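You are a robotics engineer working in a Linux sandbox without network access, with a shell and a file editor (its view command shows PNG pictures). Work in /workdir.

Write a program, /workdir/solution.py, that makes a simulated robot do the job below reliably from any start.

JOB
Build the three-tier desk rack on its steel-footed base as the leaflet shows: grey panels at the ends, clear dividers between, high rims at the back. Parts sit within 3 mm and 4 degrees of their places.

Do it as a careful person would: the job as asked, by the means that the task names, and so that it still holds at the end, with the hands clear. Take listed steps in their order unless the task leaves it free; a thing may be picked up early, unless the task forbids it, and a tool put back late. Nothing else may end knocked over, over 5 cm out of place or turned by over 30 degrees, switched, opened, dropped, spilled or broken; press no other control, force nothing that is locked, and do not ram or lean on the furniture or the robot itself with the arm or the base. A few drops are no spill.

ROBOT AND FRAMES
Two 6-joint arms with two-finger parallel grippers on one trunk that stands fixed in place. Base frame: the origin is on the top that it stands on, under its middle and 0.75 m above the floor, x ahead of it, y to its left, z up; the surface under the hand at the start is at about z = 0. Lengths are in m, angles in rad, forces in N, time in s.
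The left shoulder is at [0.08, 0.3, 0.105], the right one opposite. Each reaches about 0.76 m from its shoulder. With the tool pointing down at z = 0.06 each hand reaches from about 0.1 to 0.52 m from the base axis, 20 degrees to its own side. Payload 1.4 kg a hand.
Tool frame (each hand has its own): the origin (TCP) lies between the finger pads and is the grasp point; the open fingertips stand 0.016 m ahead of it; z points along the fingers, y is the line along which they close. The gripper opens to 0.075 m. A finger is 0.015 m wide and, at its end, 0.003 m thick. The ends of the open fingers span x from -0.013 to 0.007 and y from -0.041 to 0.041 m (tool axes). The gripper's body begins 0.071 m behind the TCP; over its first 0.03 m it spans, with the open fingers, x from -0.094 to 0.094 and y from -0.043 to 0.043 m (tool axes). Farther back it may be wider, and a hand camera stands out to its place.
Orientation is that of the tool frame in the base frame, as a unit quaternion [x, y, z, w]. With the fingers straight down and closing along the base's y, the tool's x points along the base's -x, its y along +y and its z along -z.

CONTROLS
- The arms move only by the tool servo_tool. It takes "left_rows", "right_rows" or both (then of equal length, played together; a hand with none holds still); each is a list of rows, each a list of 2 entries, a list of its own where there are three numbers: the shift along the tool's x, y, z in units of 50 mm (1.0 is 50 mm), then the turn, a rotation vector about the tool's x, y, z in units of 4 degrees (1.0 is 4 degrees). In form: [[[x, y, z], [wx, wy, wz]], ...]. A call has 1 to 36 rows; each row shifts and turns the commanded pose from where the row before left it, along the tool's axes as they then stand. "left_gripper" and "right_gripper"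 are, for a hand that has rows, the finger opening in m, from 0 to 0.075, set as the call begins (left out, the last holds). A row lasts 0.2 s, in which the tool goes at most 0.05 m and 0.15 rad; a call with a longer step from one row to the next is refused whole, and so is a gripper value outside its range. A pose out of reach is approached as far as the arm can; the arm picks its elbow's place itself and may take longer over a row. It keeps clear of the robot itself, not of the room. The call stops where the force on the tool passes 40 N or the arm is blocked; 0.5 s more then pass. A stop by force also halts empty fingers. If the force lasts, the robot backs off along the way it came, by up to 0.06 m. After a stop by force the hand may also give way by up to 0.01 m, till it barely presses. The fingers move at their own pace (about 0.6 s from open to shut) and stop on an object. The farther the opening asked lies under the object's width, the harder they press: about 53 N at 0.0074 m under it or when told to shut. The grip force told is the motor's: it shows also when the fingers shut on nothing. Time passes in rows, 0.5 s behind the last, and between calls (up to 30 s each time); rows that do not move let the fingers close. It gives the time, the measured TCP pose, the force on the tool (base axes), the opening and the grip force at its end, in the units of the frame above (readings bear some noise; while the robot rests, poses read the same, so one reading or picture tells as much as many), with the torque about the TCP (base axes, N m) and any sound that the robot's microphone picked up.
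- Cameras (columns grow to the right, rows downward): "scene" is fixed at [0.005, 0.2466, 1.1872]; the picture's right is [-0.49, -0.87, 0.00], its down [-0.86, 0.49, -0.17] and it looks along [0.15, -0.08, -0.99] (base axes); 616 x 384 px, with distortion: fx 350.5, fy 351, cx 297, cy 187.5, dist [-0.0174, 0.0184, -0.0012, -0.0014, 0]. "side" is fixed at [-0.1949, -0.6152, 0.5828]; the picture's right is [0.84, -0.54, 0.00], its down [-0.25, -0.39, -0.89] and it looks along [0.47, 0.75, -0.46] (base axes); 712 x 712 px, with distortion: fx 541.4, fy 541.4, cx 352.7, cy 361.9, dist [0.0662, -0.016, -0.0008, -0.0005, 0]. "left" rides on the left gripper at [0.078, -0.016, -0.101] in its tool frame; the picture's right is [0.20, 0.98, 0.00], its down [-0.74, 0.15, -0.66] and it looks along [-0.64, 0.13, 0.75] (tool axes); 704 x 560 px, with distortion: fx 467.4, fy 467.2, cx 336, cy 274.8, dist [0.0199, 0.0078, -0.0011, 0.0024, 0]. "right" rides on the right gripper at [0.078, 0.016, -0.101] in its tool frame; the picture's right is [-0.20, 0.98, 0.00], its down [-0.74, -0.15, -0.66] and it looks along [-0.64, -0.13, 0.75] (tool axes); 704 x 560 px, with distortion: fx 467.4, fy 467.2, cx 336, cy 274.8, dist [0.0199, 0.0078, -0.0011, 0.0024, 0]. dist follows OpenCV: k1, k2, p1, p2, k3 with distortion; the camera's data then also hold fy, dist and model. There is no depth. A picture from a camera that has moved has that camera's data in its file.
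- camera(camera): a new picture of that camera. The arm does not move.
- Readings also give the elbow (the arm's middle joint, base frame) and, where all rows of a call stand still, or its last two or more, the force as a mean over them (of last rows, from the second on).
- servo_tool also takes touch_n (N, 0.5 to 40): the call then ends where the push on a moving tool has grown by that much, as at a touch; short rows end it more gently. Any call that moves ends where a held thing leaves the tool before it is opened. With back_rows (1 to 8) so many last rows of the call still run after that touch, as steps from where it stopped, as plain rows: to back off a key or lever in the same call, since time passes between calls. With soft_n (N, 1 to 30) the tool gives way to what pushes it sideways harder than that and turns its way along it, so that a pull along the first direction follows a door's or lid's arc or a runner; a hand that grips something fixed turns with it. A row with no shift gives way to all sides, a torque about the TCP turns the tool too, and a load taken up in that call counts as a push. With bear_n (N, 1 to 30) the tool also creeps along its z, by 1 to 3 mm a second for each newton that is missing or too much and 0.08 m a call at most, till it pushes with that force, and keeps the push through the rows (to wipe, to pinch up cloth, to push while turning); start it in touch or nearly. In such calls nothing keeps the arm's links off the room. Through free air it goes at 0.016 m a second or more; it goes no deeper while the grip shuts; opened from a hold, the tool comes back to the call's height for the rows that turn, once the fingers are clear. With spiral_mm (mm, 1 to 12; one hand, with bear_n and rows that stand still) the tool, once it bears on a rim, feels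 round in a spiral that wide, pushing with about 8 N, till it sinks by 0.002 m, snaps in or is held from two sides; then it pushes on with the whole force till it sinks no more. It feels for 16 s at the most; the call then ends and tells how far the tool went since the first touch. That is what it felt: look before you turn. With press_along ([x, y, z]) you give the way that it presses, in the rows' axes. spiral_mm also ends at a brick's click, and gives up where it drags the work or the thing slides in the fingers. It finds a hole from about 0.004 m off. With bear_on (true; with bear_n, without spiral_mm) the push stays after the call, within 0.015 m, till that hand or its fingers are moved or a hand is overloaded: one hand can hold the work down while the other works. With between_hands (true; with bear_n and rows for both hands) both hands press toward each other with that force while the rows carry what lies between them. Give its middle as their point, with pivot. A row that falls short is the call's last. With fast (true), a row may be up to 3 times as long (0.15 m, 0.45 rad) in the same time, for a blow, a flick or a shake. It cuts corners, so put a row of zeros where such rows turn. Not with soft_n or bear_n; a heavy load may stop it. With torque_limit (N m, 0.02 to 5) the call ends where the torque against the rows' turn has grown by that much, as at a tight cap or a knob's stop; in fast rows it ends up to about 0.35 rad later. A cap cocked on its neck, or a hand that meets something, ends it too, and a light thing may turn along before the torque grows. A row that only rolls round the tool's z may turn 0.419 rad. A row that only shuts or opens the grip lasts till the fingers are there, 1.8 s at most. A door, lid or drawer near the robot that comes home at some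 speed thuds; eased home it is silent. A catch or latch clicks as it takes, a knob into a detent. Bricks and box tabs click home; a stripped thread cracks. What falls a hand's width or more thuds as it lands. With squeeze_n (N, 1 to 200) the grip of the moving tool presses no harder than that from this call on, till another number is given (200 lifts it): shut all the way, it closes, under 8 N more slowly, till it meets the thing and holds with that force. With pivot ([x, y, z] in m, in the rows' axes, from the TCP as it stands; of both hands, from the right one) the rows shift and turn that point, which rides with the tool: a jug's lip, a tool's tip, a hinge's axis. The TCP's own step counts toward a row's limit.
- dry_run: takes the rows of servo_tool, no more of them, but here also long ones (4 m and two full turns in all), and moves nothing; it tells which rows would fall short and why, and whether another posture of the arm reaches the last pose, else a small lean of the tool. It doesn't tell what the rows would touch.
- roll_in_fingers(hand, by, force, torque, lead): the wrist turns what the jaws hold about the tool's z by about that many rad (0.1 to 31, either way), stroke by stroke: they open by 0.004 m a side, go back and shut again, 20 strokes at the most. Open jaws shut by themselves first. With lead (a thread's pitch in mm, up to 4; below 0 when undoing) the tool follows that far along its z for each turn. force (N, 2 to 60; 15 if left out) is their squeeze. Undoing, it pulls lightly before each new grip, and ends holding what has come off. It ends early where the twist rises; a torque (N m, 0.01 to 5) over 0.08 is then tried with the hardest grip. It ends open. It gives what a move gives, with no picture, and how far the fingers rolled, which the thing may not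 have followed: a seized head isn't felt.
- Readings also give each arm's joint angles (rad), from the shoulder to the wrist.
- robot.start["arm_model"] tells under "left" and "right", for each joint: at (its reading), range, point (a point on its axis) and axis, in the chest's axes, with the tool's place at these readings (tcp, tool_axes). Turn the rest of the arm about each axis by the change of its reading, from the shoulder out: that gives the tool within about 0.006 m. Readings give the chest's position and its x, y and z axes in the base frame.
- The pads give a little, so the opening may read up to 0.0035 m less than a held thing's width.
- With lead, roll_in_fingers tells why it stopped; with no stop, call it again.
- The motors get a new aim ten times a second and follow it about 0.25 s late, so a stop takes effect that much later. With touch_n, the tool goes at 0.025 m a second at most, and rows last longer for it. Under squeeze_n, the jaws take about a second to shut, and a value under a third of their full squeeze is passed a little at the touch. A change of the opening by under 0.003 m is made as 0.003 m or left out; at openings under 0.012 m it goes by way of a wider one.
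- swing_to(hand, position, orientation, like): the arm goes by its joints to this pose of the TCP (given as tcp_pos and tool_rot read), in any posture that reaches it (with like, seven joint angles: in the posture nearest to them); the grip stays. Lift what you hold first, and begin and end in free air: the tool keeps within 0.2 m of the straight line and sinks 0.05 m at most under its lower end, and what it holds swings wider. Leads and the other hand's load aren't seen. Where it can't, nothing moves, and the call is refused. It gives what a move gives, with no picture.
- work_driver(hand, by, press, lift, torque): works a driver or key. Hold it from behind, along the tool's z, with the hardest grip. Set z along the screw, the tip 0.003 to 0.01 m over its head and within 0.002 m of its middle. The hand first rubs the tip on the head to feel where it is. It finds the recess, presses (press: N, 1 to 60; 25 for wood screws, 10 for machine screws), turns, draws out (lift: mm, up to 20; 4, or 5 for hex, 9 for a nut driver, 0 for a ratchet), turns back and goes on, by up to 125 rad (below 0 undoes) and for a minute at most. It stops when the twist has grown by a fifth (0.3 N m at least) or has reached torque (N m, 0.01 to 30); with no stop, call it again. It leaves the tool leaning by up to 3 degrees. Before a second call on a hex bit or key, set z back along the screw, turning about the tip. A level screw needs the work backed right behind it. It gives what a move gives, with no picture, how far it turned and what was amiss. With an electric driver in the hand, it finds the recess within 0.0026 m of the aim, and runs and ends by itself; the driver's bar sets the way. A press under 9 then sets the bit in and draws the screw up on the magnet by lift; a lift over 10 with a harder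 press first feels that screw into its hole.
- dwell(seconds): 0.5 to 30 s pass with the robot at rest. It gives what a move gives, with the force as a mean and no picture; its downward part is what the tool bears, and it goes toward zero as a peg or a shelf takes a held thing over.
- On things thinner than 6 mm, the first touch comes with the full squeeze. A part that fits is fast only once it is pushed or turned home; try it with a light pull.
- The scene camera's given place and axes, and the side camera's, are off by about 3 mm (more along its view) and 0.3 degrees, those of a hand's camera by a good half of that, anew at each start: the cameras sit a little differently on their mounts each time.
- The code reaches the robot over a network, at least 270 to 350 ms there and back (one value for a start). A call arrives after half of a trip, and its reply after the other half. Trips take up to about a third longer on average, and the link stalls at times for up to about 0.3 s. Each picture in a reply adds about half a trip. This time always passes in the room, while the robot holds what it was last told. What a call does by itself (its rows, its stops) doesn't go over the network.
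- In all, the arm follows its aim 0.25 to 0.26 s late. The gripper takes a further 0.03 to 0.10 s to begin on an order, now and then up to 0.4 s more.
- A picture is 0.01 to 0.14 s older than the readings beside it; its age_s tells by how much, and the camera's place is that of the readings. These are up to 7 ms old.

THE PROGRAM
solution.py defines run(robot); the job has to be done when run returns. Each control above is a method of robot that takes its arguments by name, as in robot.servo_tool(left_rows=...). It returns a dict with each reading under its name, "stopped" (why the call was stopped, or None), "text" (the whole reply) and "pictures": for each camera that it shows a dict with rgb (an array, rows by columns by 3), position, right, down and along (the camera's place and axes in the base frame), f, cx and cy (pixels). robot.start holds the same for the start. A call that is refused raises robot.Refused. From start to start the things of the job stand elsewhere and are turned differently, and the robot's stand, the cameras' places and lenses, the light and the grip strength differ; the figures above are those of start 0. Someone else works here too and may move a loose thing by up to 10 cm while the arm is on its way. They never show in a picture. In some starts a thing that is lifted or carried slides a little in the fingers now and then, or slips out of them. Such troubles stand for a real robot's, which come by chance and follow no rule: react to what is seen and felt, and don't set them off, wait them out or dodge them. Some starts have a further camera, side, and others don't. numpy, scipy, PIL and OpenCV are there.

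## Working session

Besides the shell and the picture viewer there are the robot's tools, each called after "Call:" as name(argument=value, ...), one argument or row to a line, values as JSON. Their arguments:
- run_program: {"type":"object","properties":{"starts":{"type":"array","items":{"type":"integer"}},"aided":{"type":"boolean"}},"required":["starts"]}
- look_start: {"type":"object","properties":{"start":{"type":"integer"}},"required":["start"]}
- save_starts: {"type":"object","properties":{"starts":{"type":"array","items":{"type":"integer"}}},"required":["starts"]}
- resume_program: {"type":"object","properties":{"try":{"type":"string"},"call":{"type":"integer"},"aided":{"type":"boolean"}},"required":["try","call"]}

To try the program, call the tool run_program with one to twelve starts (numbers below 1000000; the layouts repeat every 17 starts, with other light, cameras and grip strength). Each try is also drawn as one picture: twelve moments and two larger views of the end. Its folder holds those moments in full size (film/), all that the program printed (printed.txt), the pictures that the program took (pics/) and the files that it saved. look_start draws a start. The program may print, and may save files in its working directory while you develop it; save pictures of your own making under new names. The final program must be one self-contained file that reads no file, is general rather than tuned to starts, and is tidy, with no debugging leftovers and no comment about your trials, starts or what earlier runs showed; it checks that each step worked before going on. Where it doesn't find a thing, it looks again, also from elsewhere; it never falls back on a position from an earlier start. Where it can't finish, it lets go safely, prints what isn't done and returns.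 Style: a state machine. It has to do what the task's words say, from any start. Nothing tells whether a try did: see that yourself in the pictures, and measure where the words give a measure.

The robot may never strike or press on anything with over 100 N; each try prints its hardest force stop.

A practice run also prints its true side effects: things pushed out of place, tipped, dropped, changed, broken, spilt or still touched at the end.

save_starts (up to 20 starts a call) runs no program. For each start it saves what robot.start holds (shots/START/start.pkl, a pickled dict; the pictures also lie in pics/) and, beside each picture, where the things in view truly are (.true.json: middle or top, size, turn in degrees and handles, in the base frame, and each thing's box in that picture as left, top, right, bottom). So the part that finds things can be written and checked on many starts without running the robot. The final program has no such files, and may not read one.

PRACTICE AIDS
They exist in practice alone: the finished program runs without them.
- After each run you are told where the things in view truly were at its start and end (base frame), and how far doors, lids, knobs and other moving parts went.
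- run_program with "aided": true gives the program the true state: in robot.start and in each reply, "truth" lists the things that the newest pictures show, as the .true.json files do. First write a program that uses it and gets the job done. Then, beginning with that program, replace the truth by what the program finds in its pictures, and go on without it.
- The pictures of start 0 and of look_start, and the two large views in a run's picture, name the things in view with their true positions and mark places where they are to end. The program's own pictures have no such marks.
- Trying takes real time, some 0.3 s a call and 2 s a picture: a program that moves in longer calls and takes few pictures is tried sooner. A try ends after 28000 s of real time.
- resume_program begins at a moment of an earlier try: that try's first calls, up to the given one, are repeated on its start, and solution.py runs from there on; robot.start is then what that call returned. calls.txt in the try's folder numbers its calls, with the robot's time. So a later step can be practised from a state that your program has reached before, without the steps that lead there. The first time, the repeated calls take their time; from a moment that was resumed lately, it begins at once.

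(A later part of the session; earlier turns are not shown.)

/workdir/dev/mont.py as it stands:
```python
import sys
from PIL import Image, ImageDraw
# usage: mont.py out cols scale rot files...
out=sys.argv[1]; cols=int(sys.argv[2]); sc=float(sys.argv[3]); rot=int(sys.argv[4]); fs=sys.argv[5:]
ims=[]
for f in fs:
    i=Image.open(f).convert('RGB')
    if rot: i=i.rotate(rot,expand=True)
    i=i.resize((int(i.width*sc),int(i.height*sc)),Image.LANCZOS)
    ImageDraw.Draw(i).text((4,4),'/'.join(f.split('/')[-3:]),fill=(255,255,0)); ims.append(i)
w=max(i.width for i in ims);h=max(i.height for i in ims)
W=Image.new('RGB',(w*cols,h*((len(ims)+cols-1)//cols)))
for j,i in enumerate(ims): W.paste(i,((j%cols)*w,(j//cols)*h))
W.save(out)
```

```bash
cd /workdir; grep -v "viewpoint\|holder\|leaflet\|score 0.00" runs/012_start56/log.txt | sed -n '/#312 /,/#341 /p' | cut -c1-200; python dev/mont.py view/m.png 3 0.75 0 runs/012_start56/ov/{316,327,331,335,336,341}*.jpg
```

```text
   #312 fit right base       x8 score 0.72 sup  546/ 744 d [  0.1  -0.8   0.6 | -0.21  0.11  0.17] 1.2s
   #312 fit right base       x8 score 0.72 sup  546/ 744 d [  0.1  -0.8   0.6 | -0.21  0.11  0.17] 1.2s
   #312 fit right shelf      x1 score 0.75 sup  316/ 412 d [  0.2   0.2   0.2 | -0.06  0.17  0.10] 0.4s
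   #312 fit right shelf      x1 score 0.75 sup  318/ 412 d [ -0.1   1.0   0.7 |  0.02  0.49 -0.32] 0.6s
   #312 fit right shelf      x1 score 0.92 sup  190/ 201 d [  0.6   0.7   0.3 | -0.00 -0.08 -0.09] 0.3s
   -> off [  1.4   3.6  70.6 |  0.17 -0.11 -0.71] doubt [0.8 0.9 0.7] in hand [ -0.8  -0.1   0.5 |  0.08  0.53 -0.01] true ([1.3, 4.3, 70.0], 'yaw', -1.0, 'tilt', 0)
   #313 t932 l n5 at [0.2045 0.0056 0.2898] miss [ -1.3   0.2  -0.1 |  0.11  0.22  0.03] dq [-3  1 -3  6  0  4] F [0.7, -3.2, 2.4] w 0.0057
   #314 t934 l n2 at [0.2046 0.0057 0.2898] miss [ -0.9   0.4  -0.6 |  0.11  0.29 -0.11] dq [ 0  0  0  4 -4  1] F [0.6, -1.8, 0.2] w 0.0057
   #315 t935 l n2 at [0.2058 0.0054 0.2898] miss [  0.3   0.2  -0.6 |  0.28 -0.21 -0.39] dq [ 0  0  2 -1 -1 -9] F [0.5, -3.3, 0.6] w 0.0057
   #316 fit left  base       x8 score 0.73 sup   87/ 115 d [  0.3   2.7  -0.6 |  0.68  0.03  0.50] 0.9s
   #316 fit left  base       x8 score 0.74 sup   86/ 115 d [  2.3   3.4   0.4 |  0.76  0.18  0.67] 0.9s
   #316 fit left  shelf      x1 score 0.71 sup   45/  53 d [ -0.1   0.8   0.2 |  0.04  0.01 -0.18] 0.0s
   #316 fit left  shelf      x1 score 0.76 sup   53/  53 d [ -0.7  -2.2   1.2 | -3.39  2.04 -0.28] 0.2s
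   #316 fit left  shelf      x1 score 0.85 sup  695/ 809 d [ -0.0   0.1   0.1 |  0.00  0.05  0.01] 0.1s
   -> off [ -3.0  -5.7  33.2 |  2.32 -1.66 -0.49] doubt [4.8 2.  4.6] in hand [ -0.8  -0.2   0.6 |  0.07  0.51 -0.01] true ([-0.7, 0.7, 32.0], 'yaw', 0.0, 'tilt', 1)
   #317 fit right base       x8 score 0.49 sup  488/ 717 d [  2.9   4.9  -0.8 |  2.44 -1.84  0.15] 1.2s
   #317 fit right base       x8 score 0.51 sup  497/ 717 d [  3.1   5.7  -0.8 |  2.67 -1.88  0.15] 1.5s
   #317 fit right shelf      x1 score 0.67 sup  289/ 407 d [ -1.9   0.2   0.7 |  2.46 -1.45 -0.16] 0.5s
   #317 fit right shelf      x1 score 0.74 sup  294/ 407 d [ -2.0   1.5   1.2 |  2.97 -1.03 -0.60] 0.6s
   #317 fit right shelf      x1 score 0.75 sup  303/ 358 d [ -3.2  -1.2  -1.5 | -0.09 -0.03  0.20] 0.4s
   #317 fit right shelf      x1 score 0.83 sup  316/ 358 d [ -3.2  -1.6  -1.3 | -0.43 -0.09  0.26] 0.6s
   -> off [ -2.2  -0.8  31.4 | -1.03 -0.64  0.36] doubt [1.3 2.2 1.9] in hand [ -2.4  -0.1   4.0 | -0.44  0.54  0.07] true ([0.0, 0.0, 32.0], 'yaw', 0.0, 'tilt', 1)
   #318 t946 l n3 at [0.202  0.0065 0.274 ] miss [ -0.3  -1.9  -1.0 |  0.28  0.49 -0.16] dq [  1  11 -10   7  -7   1] F [0.2, -2.6, 2.2] w 0.0057
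   #319 t947 l n2 at [0.2029 0.0068 0.2753] miss [  0.5  -1.4  -0.2 | -0.04 -0.17 -0.34] dq [ 0  2  1 -6 -2 -6] F [0.1, -4.0, 1.6] w 0.0057
   #320 t948 l n2 at [0.2027 0.0088 0.2745] miss [  0.6   0.4  -0.7 |  0.17 -0.26 -0.07] dq [ 0 -2  5 -3  3 -5] F [1.9, -3.2, 0.9] w 0.0057
   #321 fit left  base       x8 score 0.72 sup   84/ 119 d [  1.5   1.4  -1.7 |  0.37 -0.22  0.58] 0.9s
   #321 fit left  base       x8 score 0.74 sup   83/ 119 d [  5.9   2.7  -0.3 |  0.60 -0.02  0.89] 0.9s
   #321 fit left  shelf      x1 score 0.77 sup   61/  76 d [  0.3   0.6  -0.7 |  0.20 -0.15  0.19] 0.2s
   #321 fit left  shelf      x1 score 0.87 sup   68/  76 d [ -0.0  -2.0   0.2 | -3.13  0.55  0.35] 0.2s
   #321 fit left  shelf      x1 score 0.80 sup  693/ 829 d [  3.2   0.3   1.2 |  0.47  0.09 -0.29] 0.5s
   #321 fit left  shelf      x1 score 0.84 sup  694/ 829 d [  3.4   0.3   1.2 |  0.47  0.08 -0.30] 0.7s
   -> off [  1.9  -4.5  15.9 |  2.91 -0.26 -1.04] doubt [4.8 1.7 4.8] in hand [ -0.9  -0.1   0.9 |  0.05  0.46 -0.02] true ([1.4, 0.0, 15.0], 'yaw', -1.0, 'tilt', 1)
   #322 fit right base       x8 score 0.58 sup  420/ 591 d [  1.1   3.9  -0.5 |  2.31 -0.97  0.29] 1.2s
   #322 fit right base       x8 score 0.59 sup  425/ 591 d [  1.2   4.5  -0.5 |  2.45 -1.00  0.29] 1.4s
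   #322 fit right shelf      x1 score 0.65 sup  276/ 394 d [ -2.1  -0.6   0.8 |  1.94 -0.53 -0.04] 0.5s
   #322 fit right shelf      x1 score 0.74 sup  291/ 394 d [ -1.6   1.0   1.2 |  2.72 -0.04 -0.61] 0.6s
   #322 fit right shelf      x1 score 0.73 sup  348/ 407 d [ -3.5  -2.3  -1.0 | -0.57  0.03  0.31] 0.5s
   #322 fit right shelf      x1 score 0.81 sup  354/ 407 d [ -3.6  -2.5  -0.7 | -0.91  0.05  0.31] 0.7s
   -> off [ -0.1  -1.0  14.5 | -0.59  0.02 -0.14] doubt [1.2 2.3 1.9] in hand [ -3.1  -0.1   4.5 | -0.83  0.40  0.27] true ([1.4, 0.0, 15.0], 'yaw', -1.0, 'tilt', 1)
== seat  #322 t948 real 2234
   #323 t960 l n6 at [0.203  0.0087 0.2636] miss [  1.0  -0.1  -0.2 | -0.15 -0.09  0.50] dq [ 0  0  3 -4  6  6] F [0.8, -3.4, 1.7] w 0.0057
   #324 t963 l n4 at [0.2027 0.0096 0.265 ] miss [ -0.4   0.9   8.0 | -1.52 -0.50  0.12] dq [  0 -16  -7  -4   0   3] F [1.0, -2.3, 5.1] w 0.0057
   #325 fit left  base       x8 score 0.70 sup   91/ 119 d [  1.4   1.3  -2.0 |  0.18 -0.41  0.42] 0.7s
   #325 fit left  base       x8 score 0.69 sup   88/ 119 d [  5.5   2.6  -1.6 |  0.47 -0.41  0.75] 0.9s
   #325 fit left  shelf      x1 score 0.72 sup   63/  80 d [  0.3   1.0  -0.6 |  0.30 -0.15  0.24] 0.2s
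   #325 fit left  shelf      x1 score 0.86 sup   73/  80 d [  0.1  -2.0  -0.1 | -3.49  0.01  0.52] 0.2s
   #325 fit left  shelf      x1 score 0.78 sup  696/ 830 d [  4.4   0.6   0.9 |  0.70 -0.31 -0.36] 0.4s
   #325 fit left  shelf      x1 score 0.84 sup  694/ 830 d [  4.5   0.6   0.9 |  0.72 -0.30 -0.37] 0.6s
   -> off [  3.1  -4.4   4.9 |  4.51  1.51 -0.22] doubt [4.6 1.6 4.8] in hand [ -0.9  -0.1   1.0 | -0.10  0.70  0.07] true ([1.4, 0.0, 5.0], 'yaw', 0.0, 'tilt', 2)
   #326 t969 l n7 at [0.2043 0.0085 0.2599] miss [  2.1  -1.4   9.9 | -1.73 -1.05  0.31] dq [  1 -10 -14 -11   8  -1] F [0.8, -2.9, 5.9] w 0.0057
   #327 fit left  base       x8 score 0.64 sup   82/ 143 d [  1.4  -0.5  -0.9 |  0.05 -0.04  0.02] 0.8s
   #327 fit left  base       x8 score 0.66 sup   85/ 143 d [  7.8   0.3   0.5 |  0.17  0.26  0.15] 0.9s
   #327 fit left  shelf      x1 score 0.85 sup   62/  71 d [ -0.1  -0.7  -0.2 | -0.47 -0.07 -0.01] 0.2s
   #327 fit left  shelf      x1 score 0.26 sup  260/ 812 d [  1.9   1.2  -0.9 |  0.35 -0.81  0.07] 0.5s
   #327 fit left  shelf      x1 score 0.68 sup  395/ 812 d [  3.5   0.5   1.2 |  0.36 -4.29  0.07] 0.7s
   -> off [  3.0  -3.9  -0.3 |  5.63 -0.75 -0.02] doubt [4.4 1.2 4.7] in hand [ -1.9  -0.2   0.2 |  0.13  4.99 -0.18] true ([0.7, -0.7, -0.0], 'yaw', 0.0, 'tilt', 0)
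   #328 t975 l n5 at [0.2032 0.0107 0.2767] miss [ -0.5   2.4  -4.3 |  0.76  0.31  0.14] dq [ 1 -2 12  5  1  1] F [0.6, 3.1, -7.2] w 0.0057
== align  #328 t975 real 2268
   #329 fit left  base       x8 score 0.54 sup   72/ 135 d [ -1.2   1.6   0.4 |  0.15  0.01  0.63] 0.9s
   #329 fit left  base       x8 score 0.54 sup   25/ 135 d [ -1.2  -2.5  -0.4 | -0.14 -0.07  2.36] 0.9s
   #329 fit left  shelf      x1 score 0.76 sup   22/  36 d [  0.1  -0.8  -0.4 | -0.06 -0.09  0.03] 0.0s
   #329 fit left  shelf      x1 score 0.78 sup   23/  36 d [  0.0  -0.7  -0.3 |  0.31 -0.40 -0.07] 0.2s
   #329 fit left  shelf      x1 score 0.75 sup  406/ 566 d [  0.7  -0.1  -0.0 | -0.15 -0.26  0.08] 0.1s
   #329 fit left  shelf      x1 score 0.77 sup  358/ 566 d [  2.0  -0.0   0.4 | -0.09 -0.43  0.05] 0.6s
   -> off [  6.3  -6.7  16.2 |  5.05 -1.65  0.02] doubt [4.6 1.2 4.8] in hand [ -1.6  -0.2   0.0 |  0.01  5.14 -0.14] true ([2.9, -1.3, 16.0], 'yaw', 0.0, 'tilt', 1)
   #330 t982 r n5 at [ 0.1728 -0.1048  0.3131] miss [ -1.7   0.4   0.6 | -0.00 -0.27 -0.27] dq [ 17  -4   0  -3 -17 -14] F [1.0, -1.0, -1.8] w 0.0281
   #331 fit right base       x8 score 0.55 sup  460/ 718 d [  4.8   7.9  -1.2 |  3.43 -1.14  0.28] 0.9s
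   #331 fit right base       x8 score 0.55 sup  453/ 718 d [  4.9   7.5  -1.3 |  3.33 -1.16  0.28] 1.3s
   #331 fit right shelf      x1 score 0.61 sup  323/ 470 d [ -1.1  -0.7   2.3 |  0.83 -0.53  0.24] 0.4s
   #331 fit right shelf      x1 score 0.69 sup  299/ 470 d [ -1.6  -3.2   2.2 |  2.98 -0.81  0.73] 0.4s
   #331 fit right shelf      x1 score 0.57 sup  275/ 394 d [ -2.5  -4.5   2.2 | -0.70  0.27  0.22] 0.3s
   #331 fit right shelf      x1 score 0.70 sup  299/ 394 d [ -5.9  -3.8   3.1 | -1.43  0.13  0.81] 0.4s
   -> off [  3.2  -1.0  17.4 |  0.72 -0.73  0.05] doubt [1.3 1.7 1.3] in hand [ -7.3  -0.2   2.8 | -1.52  4.95  0.05] true ([2.9, -1.3, 17.0], 'yaw', 0.0, 'tilt', 1)
   #332 t988 l n2 at [0.2061 0.008  0.2708] miss [  1.4  -0.1  -2.0 |  0.36  0.25  0.18] dq [ 5  6  0  2 -3  0] F [1.2, -0.8, 0.4] w 0.0057
   #333 t990 l n2 at [0.2064 0.0077 0.2717] miss [  1.8  -0.7  -1.0 |  0.16 -0.19  0.27] dq [ 2  4  1 -4  5 -1] F [2.1, -2.1, 0.2] w 0.0057
   #334 t991 l n2 at [0.2049 0.0099 0.2737] miss [  0.3   1.6   0.9 | -0.20 -0.16  0.19] dq [ 2 -7  4 -1  2  0] F [1.1, -3.1, 1.7] w 0.0057
   #335 fit left  base       x8 score 0.47 sup   80/ 123 d [  3.4   5.3  -3.4 |  0.85 -0.22 -0.39] 1.0s
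   #335 fit left  base       x8 score 0.65 sup   97/ 123 d [ 23.2   6.4  -0.7 |  0.66  0.07  0.09] 1.0s
   #335 fit left  shelf      x1 score 0.69 sup   36/  49 d [ -0.8  -1.3   0.1 | -0.37  0.00 -0.04] 0.2s
   #335 fit left  shelf      x1 score 0.78 sup   32/  49 d [ -2.3  -1.1   0.6 |  1.07  1.51 -0.80] 0.2s
   #335 fit left  shelf      x1 score 0.39 sup  276/ 527 d [  1.8   1.0  -3.7 |  1.25 -0.67 -0.75] 0.4s
   #335 fit left  shelf      x1 score 0.55 sup  299/ 527 d [ -4.4   1.6  -3.3 |  0.94 -0.95 -0.61] 0.6s
   -> off [-29.9  -2.8  10.3 | -0.66 -2.38  0.21] doubt [6.5 4.3 4.9] in hand [ -8.9  -0.4   8.5 | -0.38  5.87 -0.20] true ([0.0, -1.4, 14.0], 'yaw', 0.0, 'tilt', 1)
   #336 fit right base       x8 score 0.38 sup  244/ 628 d [ -9.8  -1.6  -1.8 |  0.40 -0.01 -0.87] 1.1s
   #336 fit right base       x8 score 0.61 sup  357/ 628 d [-22.4  -3.0  -0.4 | -0.01 -0.50  0.19] 1.2s
   #336 fit right shelf      x1 score 0.74 sup  305/ 411 d [ -1.1   0.1  -0.4 | -0.60 -0.93  0.14] 0.4s
   #336 fit right shelf      x1 score 0.74 sup  307/ 411 d [ -1.0  -0.2  -0.6 | -0.75 -0.99  0.10] 0.5s
   #336 fit right shelf      x1 score 0.64 sup  295/ 401 d [  3.8  -1.9   1.5 | -0.33  0.66  0.85] 0.3s
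   #336 fit right shelf      x1 score 0.71 sup  303/ 401 d [  4.2  -1.9   1.8 | -0.73  0.78  0.65] 0.5s
   -> off [ -0.5  -2.7  13.4 | -0.67 -0.45  0.43] doubt [1.2 1.7 1.2] in hand [ -7.6  -0.2   5.1 | -1.22  5.10 -0.19] true ([0.0, -1.4, 14.0], 'yaw', 0.0, 'tilt', 1)
   #337 t1001 l n2 at [0.202  0.008  0.2746] miss [ -0.9  -1.4   0.2 | -0.03  0.01 -0.19] dq [-4  3 -3  0  0  1] F [1.7, -3.5, 1.7] w 0.0057
   #338 t1003 l n2 at [0.2031 0.0083 0.2744] miss [  0.5  -0.8   0.2 | -0.11 -0.08  0.05] dq [ 0  2 -1 -3  1  0] F [1.9, -3.2, 1.1] w 0.0057
   #339 t1004 l n2 at [0.2026 0.0095 0.2741] miss [ -0.1   0.3   0.2 | -0.13 -0.04  0.01] dq [ 0 -3  3 -2  0  0] F [0.7, -3.0, 1.0] w 0.0057
   #340 fit left  base       x8 score 0.60 sup   68/ 103 d [  4.2   0.1  -3.8 |  0.10 -0.58 -0.64] 0.7s
   #340 fit left  base       x8 score 0.65 sup   71/ 103 d [ 16.1   3.9  -0.7 |  0.85 -0.03  0.15] 0.7s
   #340 fit left  shelf      x1 score 0.75 sup   44/  55 d [ -0.6  -1.9  -0.3 |  0.21  0.01 -0.21] 0.2s
   #340 fit left  shelf      x1 score 0.79 sup   46/  55 d [ -1.1  -4.5   0.2 | -3.16  0.72  0.03] 0.2s
   #340 fit left  shelf      x1 score 0.46 sup  300/ 611 d [ -3.0   0.9  -1.3 |  0.76 -0.22 -0.46] 0.4s
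   #340 fit left  shelf      x1 score 0.68 sup  405/ 611 d [  8.6   0.8  -1.7 |  0.93 -0.29 -0.49] 0.6s
   -> off [ -9.5  -4.5  11.2 |  3.26 -0.71 -0.51] doubt [5.8 2.1 4.6] in hand [ -1.2  -0.3  -0.3 | -0.26  5.39 -0.49] true ([0.7, 0.7, 15.0], 'yaw', -1.0, 'tilt', 1)
   #341 fit right base       x8 score 0.47 sup  326/ 661 d [-12.8   3.3  -1.1 |  0.48 -0.12 -1.49] 1.1s
```

View /workdir/view/m.png

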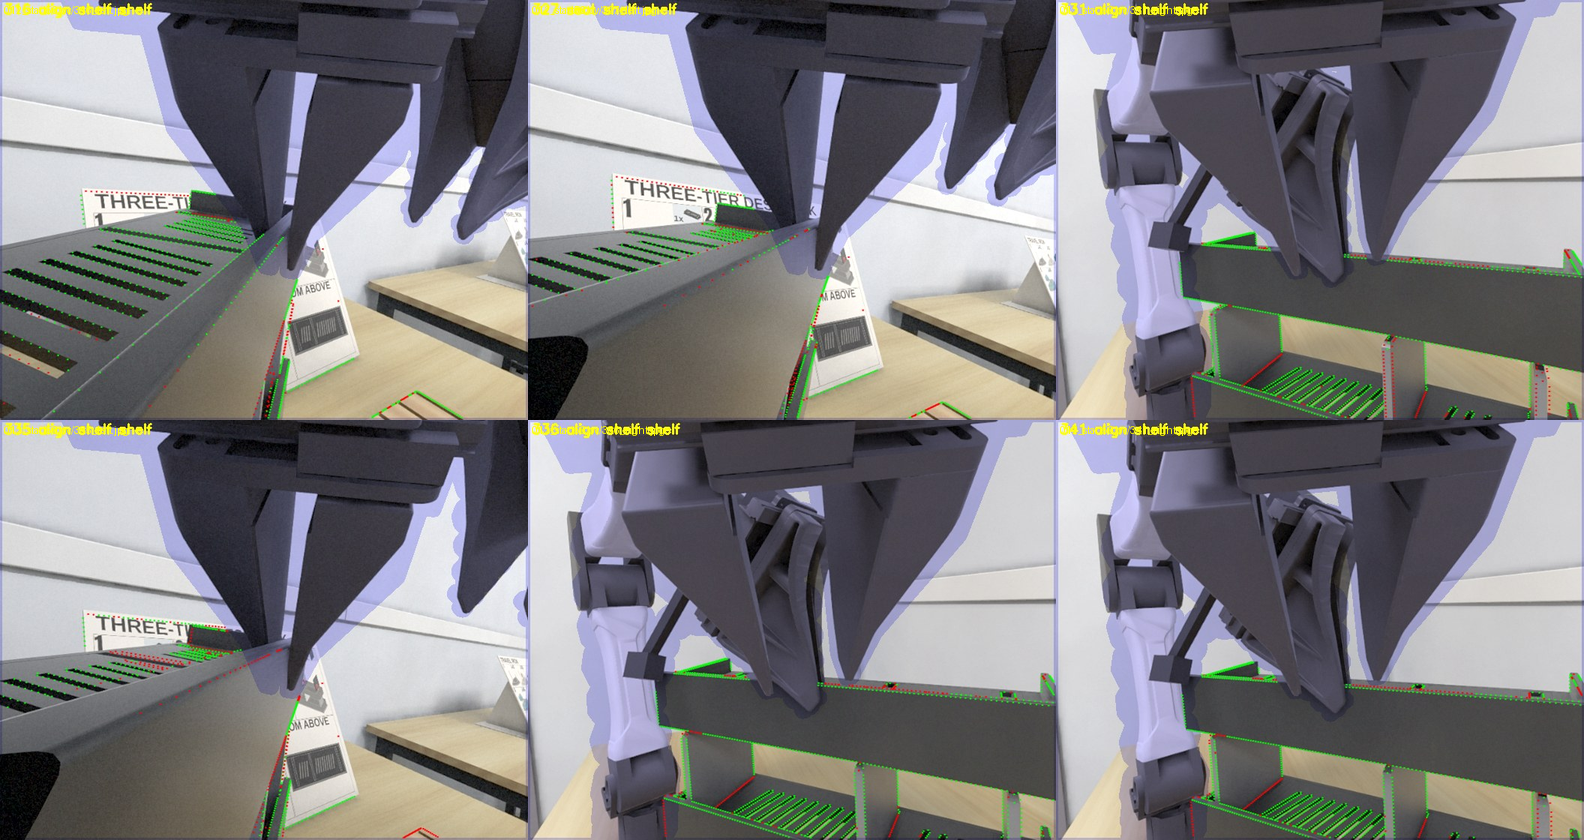

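```bash
cd /workdir; wc -l src/*.py dev/*.py | tail -70; cat dev/build.sh; cat src/a_geometry.py src/b_shapes.py
```

```text
   175 src/d_world.py
   251 src/e_arm.py
   246 src/f_route.py
   240 src/g_plan.py
   117 src/h_survey.py
   370 src/i_machine.py
    27 dev/base0.py
    69 dev/dbg.py
    59 dev/dbg2.py
    33 dev/e1.py
    24 dev/e2.py
    34 dev/e3.py
    31 dev/e4.py
    52 dev/e5.py
    18 dev/e6.py
    16 dev/e7.py
    39 dev/e8.py
     8 dev/enh.py
    43 dev/exp_dry.py
    48 dev/fake.py
    32 dev/kin0.py
     8 dev/lay.py
    59 dev/lib0.py
    14 dev/mont.py
    39 dev/mv0.py
    14 dev/off.py
    27 dev/replay.py
  2046 dev/sol012.py
    12 dev/t1.py
    22 dev/t10.py
    22 dev/t11.py
    11 dev/t12.py
    19 dev/t13.py
    21 dev/t14.py
    10 dev/t15.py
    18 dev/t16.py
    22 dev/t17.py
    14 dev/t18.py
    11 dev/t19.py
    22 dev/t2.py
    21 dev/t20.py
    35 dev/t21.py
    36 dev/t22.py
    11 dev/t23.py
    17 dev/t24.py
    13 dev/t25.py
    15 dev/t26.py
    13 dev/t27.py
    16 dev/t28.py
    29 dev/t29.py
    19 dev/t3.py
    12 dev/t30.py
    16 dev/t31.py
    28 dev/t32.py
     9 dev/t33.py
    17 dev/t34.py
     8 dev/t35.py
    44 dev/t36.py
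    62 dev/t37.py
    27 dev/t38.py
    12 dev/t39.py
    31 dev/t4.py
    28 dev/t5.py
    22 dev/t6.py
    36 dev/t7.py
    24 dev/t8.py
    18 dev/t9.py
   153 dev/trk0.py
    21 dev/vis0.py
  5655 total
#!/bin/sh
# build.sh extra files...  -> solution.py
cd /workdir; cat src/[a-z]_*.py "$@" > solution.py; python -c "import ast;ast.parse(open('/workdir/solution.py').read())"
"""Builds the three-tier desk rack with two soft, coarsely calibrated arms.

Edge models of the parts are fitted to the camera pictures, and one Kalman filter holds
the places of the parts together with the errors of the arms and cameras. A planner picks
grips that reach both ends of each move, and a state machine works through the leaflet.
Poses are 4x4 matrices; lengths are in m and angles in rad.
"""
import itertools

import cv2
import numpy as np
from numpy.linalg import inv, norm
from scipy.sparse.csgraph import dijkstra
from scipy.spatial import ConvexHull
from scipy.spatial.transform import Rotation

X, Y, Z = np.eye(3)
DEG = np.pi / 180
SIDES = ("left", "right")


# ---------------------------------------------------------------- poses

def frame(shift=(0, 0, 0), turn=(0, 0, 0)):
    """Pose from a shift and a rotation vector; both may be stacks."""
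    shift, turn = np.broadcast_arrays(np.asarray(shift, float), np.asarray(turn, float))
    pose = np.zeros(shift.shape[:-1] + (4, 4))
    matrices = Rotation.from_rotvec(turn.reshape(-1, 3).copy()).as_matrix()
    pose[..., :3, :3] = matrices.reshape(turn.shape + (3,))
    pose[..., :3, 3] = shift
    pose[..., 3, 3] = 1
    return pose


def about(axis, angle):
    """A turn, or a stack of turns, about X, Y or Z."""
    i, j = (axis.argmax() + np.array([1, 2])) % 3
    pose = np.tile(np.eye(4), np.shape(angle) + (1, 1))
    pose[..., i, i] = pose[..., j, j] = np.cos(angle)
    pose[..., j, i] = np.sin(angle)
    pose[..., i, j] = -pose[..., j, i]
    return pose


def twist(pose):
    """Shift and rotation vector of a pose, as six numbers."""
    return np.r_[pose[:3, 3], Rotation.from_matrix(pose[:3, :3]).as_rotvec()]


def untwist(six):
    return frame(six[..., :3], six[..., 3:])


def carry(pose, points):
    return np.asarray(points) @ np.swapaxes(pose[..., :3, :3], -1, -2) + pose[..., None, :3, 3]


def adjoint(pose):
    """Takes a small twist from a pose's own frame to the frame that the pose is given in."""
    turn, shift = pose[:3, :3], pose[:3, 3]
    return np.block([[turn, np.cross(shift, turn.T).T], [np.zeros((3, 3)), turn]])


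def heading(pose):
    return np.arctan2(pose[..., 1, 0], pose[..., 0, 0])


def wrap(angle):
    return (angle + np.pi) % (2 * np.pi) - np.pi


def lift(pose, height):
    return frame(np.multiply.outer(height, Z)) @ pose


def unit(vector):
    return vector / (norm(vector, axis=-1, keepdims=True) + 1e-12)


def sigmas(mm, degrees):
    return np.r_[np.broadcast_to(mm, 3) / 1000, np.broadcast_to(degrees, 3) * DEG]


def spread_of(sigma, pivot=np.eye(4)):
    return adjoint(pivot) * sigma ** 2 @ adjoint(pivot).T


# ---------------------------------------------------------------- the arms' build

ROOTS = {"left": frame([0.06, 0.3, 0.105]), "right": frame([0.06, -0.3, 0.105])}
READ_SIGN = {"left": np.array([-1, 1, 1, 1, 1, 1]), "right": np.array([1, 1, 1, 1, -1, -1])}
SHOULDER, UPPER_ARM, FOREARM, FOREARM_BEND, WRIST = 0.02, 0.264, 0.2522, 1.8107, 0.0743
AXES = np.array([Z, Y, Y, Y, X, Z])
FOREARM_END = FOREARM * np.array([np.cos(FOREARM_BEND), 0, np.sin(FOREARM_BEND)])
LINKS = [frame(), frame(SHOULDER * X), frame(UPPER_ARM * Z), frame(FOREARM_END, -np.pi * Y),
         frame(-WRIST * Z), frame()]
DOWN = about(Y, np.pi)
FLANGE = DOWN @ frame([0.0441, 0, 0.1659])
LOW = np.array([-2.58, -1.536, 0.035, -1.536, -1.536, -2.059])
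HIGH = np.array([2.58, 2.059, 3.054, 1.536, 1.536, 2.059])
USEFUL_LOW = np.array([-2.58, -0.9, 0.5, -1.536, -1.536, -2.059])


def link_poses(root, joints):
    """Poses of the six links and of the tool."""
    pose, poses = root, []
    for j in range(6):
        pose = pose @ LINKS[j] @ about(AXES[j], joints[..., j])
        poses.append(pose)
    return poses + [pose @ FLANGE]


def tool_pose(root, joints):
    return link_poses(root, joints)[-1]


def joint_twists(root, joints):
    """One column for each joint: the twist that it gives, in the base frame."""
    poses = link_poses(root, joints)
    return np.transpose([adjoint(pose)[:, 3:] @ axis for pose, axis in zip(poses, AXES)])


def solve_joints(root, tool):
    """Joint angles with the elbow up; far outside the limits where the pose is out of reach."""
    flange = inv(root) @ tool @ inv(FLANGE)
    x, y, z = np.moveaxis(flange[..., :3, 3], -1, 0)
    q1 = np.arctan2(y, x)
    m = about(Z, -q1) @ flange
    lean = np.arctan2(m[..., 0, 2], m[..., 2, 2])
    out, up = np.hypot(x, y) - SHOULDER + WRIST * np.sin(lean), z + WRIST * np.cos(lean)
    span = np.hypot(out, up)
    cosine = (UPPER_ARM ** 2 + span ** 2 - FOREARM ** 2) / (2 * UPPER_ARM * span)
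    q2 = np.arctan2(out, up) - np.arccos(np.clip(cosine, -1, 1))
    rise = np.arctan2(up - UPPER_ARM * np.cos(q2), out - UPPER_ARM * np.sin(q2))
    q3 = np.where(abs(cosine) < 1, FOREARM_BEND - rise - q2, -9)
    q5 = np.arcsin(np.clip(-m[..., 1, 2], -1, 1))
    q6 = np.arctan2(m[..., 1, 0], m[..., 1, 1])
    return np.stack([q1, q2, q3, lean + np.pi - q2 - q3, q5, q6], -1)


def balls(start, end, radius, count):
    return np.c_[np.linspace(start, end, count), np.full(count, radius)]


LINK_BALLS = [
    balls((0, 0, -0.07), (SHOULDER, 0, 0), 0.045, 3),
    balls((0, 0, 0.06), (0, 0, UPPER_ARM), 0.04, 5),
    balls((-0.06, 0, 0.01), FOREARM_END, 0.037, 6),
    balls((0.02, 0, -0.04), (0.052, 0, -WRIST), 0.038, 2),
    balls((0, 0, 0), (0, 0, -0.04), 0.035, 2),
    balls((0, 0, -0.045), (0, 0, -0.065), 0.033, 2),
]
LINK_COUNT = sum(len(link) for link in LINK_BALLS)
FINGER_BALLS = np.vstack([
    balls((0.004, 0.002, 0.014), (-0.005, 0.002, 0.014), 0.002, 2),
    balls((0.003, 0.003, 0.004), (-0.012, 0.003, 0.004), 0.003, 3),
    balls((0.001, 0.005, -0.008), (-0.02, 0.005, -0.008), 0.005, 3),
    balls((-0.002, 0.009, -0.024), (-0.028, 0.009, -0.024), 0.009, 3),
    balls((-0.006, 0.013, -0.044), (-0.04, 0.013, -0.044), 0.013, 3),
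    balls((-0.006, 0.013, -0.062), (-0.082, 0.013, -0.074), 0.013, 5),
])
BODY_BALLS = np.vstack([balls((-0.008, y, -0.08), (-0.08, y, -0.084), 0.015, 4)
                        for y in (-0.032, 0, 0.032)])


def hand_balls(mount, opening):
    """Balls (x, y, z, radius) that stand for the gripper and its camera, in the tool frame."""
    finger = FINGER_BALLS + [0, opening / 2, 0, 0]
    camera = carry(mount, [(0, 0, -0.008)])[0]
    return np.vstack([finger, finger * [1, -1, 1, 1], BODY_BALLS, [np.r_[camera, 0.017]],
                      balls((-0.01, 0, -0.115), camera, 0.01, 5)])


def place_balls(pose, local):
    centres = carry(pose, local[:, :3])
    radii = np.broadcast_to(local[:, 3:], centres.shape[:-1] + (1,))
    return np.concatenate([centres, radii], -1)


def finger_hulls(opening):
    """Corner points of convex pieces that cover the gripper as its own camera sees it."""
    tip = [(6, 0, 16), (-7, 0, 16), (6, 3, 16), (6, 0, -9), (5, 9, -8), (-25, 0, -9)]
    blade = [(6, 0, -9), (5, 9, -8), (-25, 0, -9), (6, 0, -70), (5, 27, -44), (5, 27, -70),
             (-55, 0, -50), (-55, 26, -60), (-94, 0, -66), (-94, 26, -70)]
    slide = list(itertools.product((6, -20), (-35, 26), (-63, -80)))
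    body = np.array(list(itertools.product((6, -94), (-45, 45), (-70, -110)))) / 1000
    tip, blade, slide = (np.array(p) / 1000 + opening / 2 * Y for p in (tip, blade, slide))
    return [tip, tip * [1, -1, 1], blade, blade * [1, -1, 1], slide, body]


POLE_BALLS = np.vstack([balls((0, 0, 0.02), (0, 0, 0.08), 0.05, 2),
                        balls((-0.02, 0, 0.12), (-0.16, 0, 0.5), 0.028, 12)])


# ---------------------------------------------------------------- the parts' shapes (in mm)

class Shape:
    """Solid boxes, and points along the edges with the two faces that meet there."""

    def __init__(self, edges, boxes, black=False, spacing=2.5):
        start, end, face_a, face_b, dark = (np.array(column, float) for column in zip(*edges))
        counts = np.maximum(1, norm(end - start, axis=1) // spacing - 1).astype(int)
        edge = np.repeat(np.arange(len(edges)), counts)
        along = np.concatenate([np.arange(1, n + 1) / (n + 1) for n in counts])[:, None]
        self.points = (start[edge] + (end - start)[edge] * along) / 1000
        self.steps = ((end - start) / (counts[:, None] + 1))[edge] / 1000
        self.face_a, self.face_b, self.dark = face_a[edge], face_b[edge], dark[edge]
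        self.black = np.full(len(edge), black)
        self.boxes = np.sort(np.array(boxes, float), axis=1) / 1000


def edge(start, end, face_a, face_b, dark=(0, 0, 0)):
    return start, end, face_a, face_b, dark


def block(x, y, bottom, top):
    """Edges and box of a block that is centred on the z axis."""
    edges = []
    for s in (-1, 1):
        for z, face in ((bottom, -Z), (top, Z)):
            edges += [edge((-x, s * y, z), (x, s * y, z), s * Y, face),
                      edge((s * x, -y, z), (s * x, y, z), s * X, face)]
        edges += [edge((s * x, t * y, bottom), (s * x, t * y, top), s * X, t * Y) for t in (-1, 1)]
    return edges, [[(-x, -y, bottom), (x, y, top)]]


SLOTS = (-124.4, -36.2, 124.4)
FOOT = 8


def tray(footed):
    """A shelf or the base: origin under the middle of the plastic, +y toward the high rim."""
    x, y, rim, floor, wall, inner = 150, 51.9, 49.2, 27.7, 43.2, 46
    edges = [edge((-x, y, rim), (x, y, rim), Y, Z), edge((-x, inner, rim), (x, inner, rim), -Y, Z),
             edge((-x, y, 0), (x, y, 0), Y, -Z), edge((-x, -y, 0), (x, -y, 0), -Y, -Z),
             edge((-x, -y, floor - 0.4), (x, -y, floor - 0.4), -Y, Z)]
    boxes = [[(-x, inner, 0), (x, y, rim)], [(-x, -y, 0), (x, inner, floor)]]
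    for s in (-1, 1):
        a, b, out = s * x, s * (x - 4.4), s * X
        edges += [edge((a, inner, rim), (a, y, rim), out, Z), edge((a, y, 0), (a, y, rim), out, Y),
                  edge((a, inner, wall), (a, inner, rim), out, -Y),
                  edge((a, -inner, wall), (a, inner, wall), out, Z),
                  edge((b, -inner, wall), (b, inner, wall), -out, Z),
                  edge((a, -inner, wall), (b, -inner, wall), -Y, Z),
                  edge((a, -inner, floor), (a, -inner, wall), out, -Y),
                  edge((b, -inner, floor), (b, -inner, wall), -out, -Y),
                  edge((a, -y, 0), (a, y, 0), out, -Z), edge((a, -y, 0), (a, -y, floor), out, -Y),
                  edge((a, -y, floor), (a, -inner, floor), out, Z)]
        boxes.append([(a, -inner, 0), (b, inner, wall)])
        for slot in SLOTS:
            lip = slot + s * 4.45
            edges += [edge((lip, -inner, floor), (lip, inner, floor), Z, Z, -out),
                      edge((slot, -inner, floor), (lip, -inner, floor), Z, Z, Y)]
        for vent in np.r_[-99.8 + 12.83 * np.arange(4), -11.5 + 12.83 * np.arange(9)]:
            side, end, reach = vent + s * 2.27, vent + s * 6, s * 24.8 - 3.1
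            edges += [edge((side - 6, -27.9, floor), (side + 6, 21.7, floor), Z, Z),
                      edge((end - 2.27, reach, floor), (end + 2.27, reach, floor), Z, Z)]
    if footed:
        boxes.append([(-155, -57, -FOOT), (155, 57, 0)])
    return Shape(edges, boxes, black=True)


def panel():
    """A panel or divider: origin in its middle, x across its thickness, both ends tapered."""
    t, w, h, tip_t, tip_w, tip_h = 3.05, 45.6, 45.9, 2.35, 42.65, 49
    edges = []
    for s, u in itertools.product((-1, 1), repeat=2):
        face, flank = s * X + 0.25 * u * Z, s * Y + u * Z
        edges += [edge((s * t, u * w, -h), (s * t, u * w, h), s * X, u * Y),
                  edge((s * tip_t, -tip_w, u * tip_h), (s * tip_t, tip_w, u * tip_h), face, u * Z),
                  edge((-tip_t, s * tip_w, u * tip_h), (tip_t, s * tip_w, u * tip_h), flank, u * Z),
                  edge((-t, s * w, u * h), (t, s * w, u * h), flank, s * Y)]
        edges += [edge((s * t, v * w, u * h), (s * tip_t, v * tip_w, u * tip_h), face, v * Y + u * Z)
                  for v in (-1, 1)]
    return Shape(edges, [[(-t, -w, -h), (t, w, h)],
                         [(-tip_t, -tip_w, -tip_h), (tip_t, tip_w, tip_h)]])


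def leaflet():
    """The leaning card: origin on the table under its middle, printed face toward -y."""
    x, foot, top, height = 210, -96, 60, 265
    front = np.array([0, -height, top - foot]) / 300
    corners = np.array([(-x, foot, 0), (x, foot, 0), (x, top, height), (-x, top, height)])
    edges = [edge(corners[i - 1], corners[i], front, -front) for i in range(4)]
    boxes = [[(-x, foot + (top - foot) * i / 6, 0), (x, -foot, height * (i + 1) / 6)]
             for i in range(6)]
    return Shape(edges, boxes, spacing=6)


SHELF, BASE, PANEL, LEAFLET = tray(False), tray(True), panel(), leaflet()
HOLDER = Shape(*block(128, 40, 0, 25))
HOLDER_PLACES = [frame([0.044 * (i - 2.5), 0, 0.055]) for i in range(6)]
SEATS = [frame([slot / 1000, 0, 0.061]) for slot in SLOTS]
NEXT_TIER = frame([0, 0, 0.102])
```

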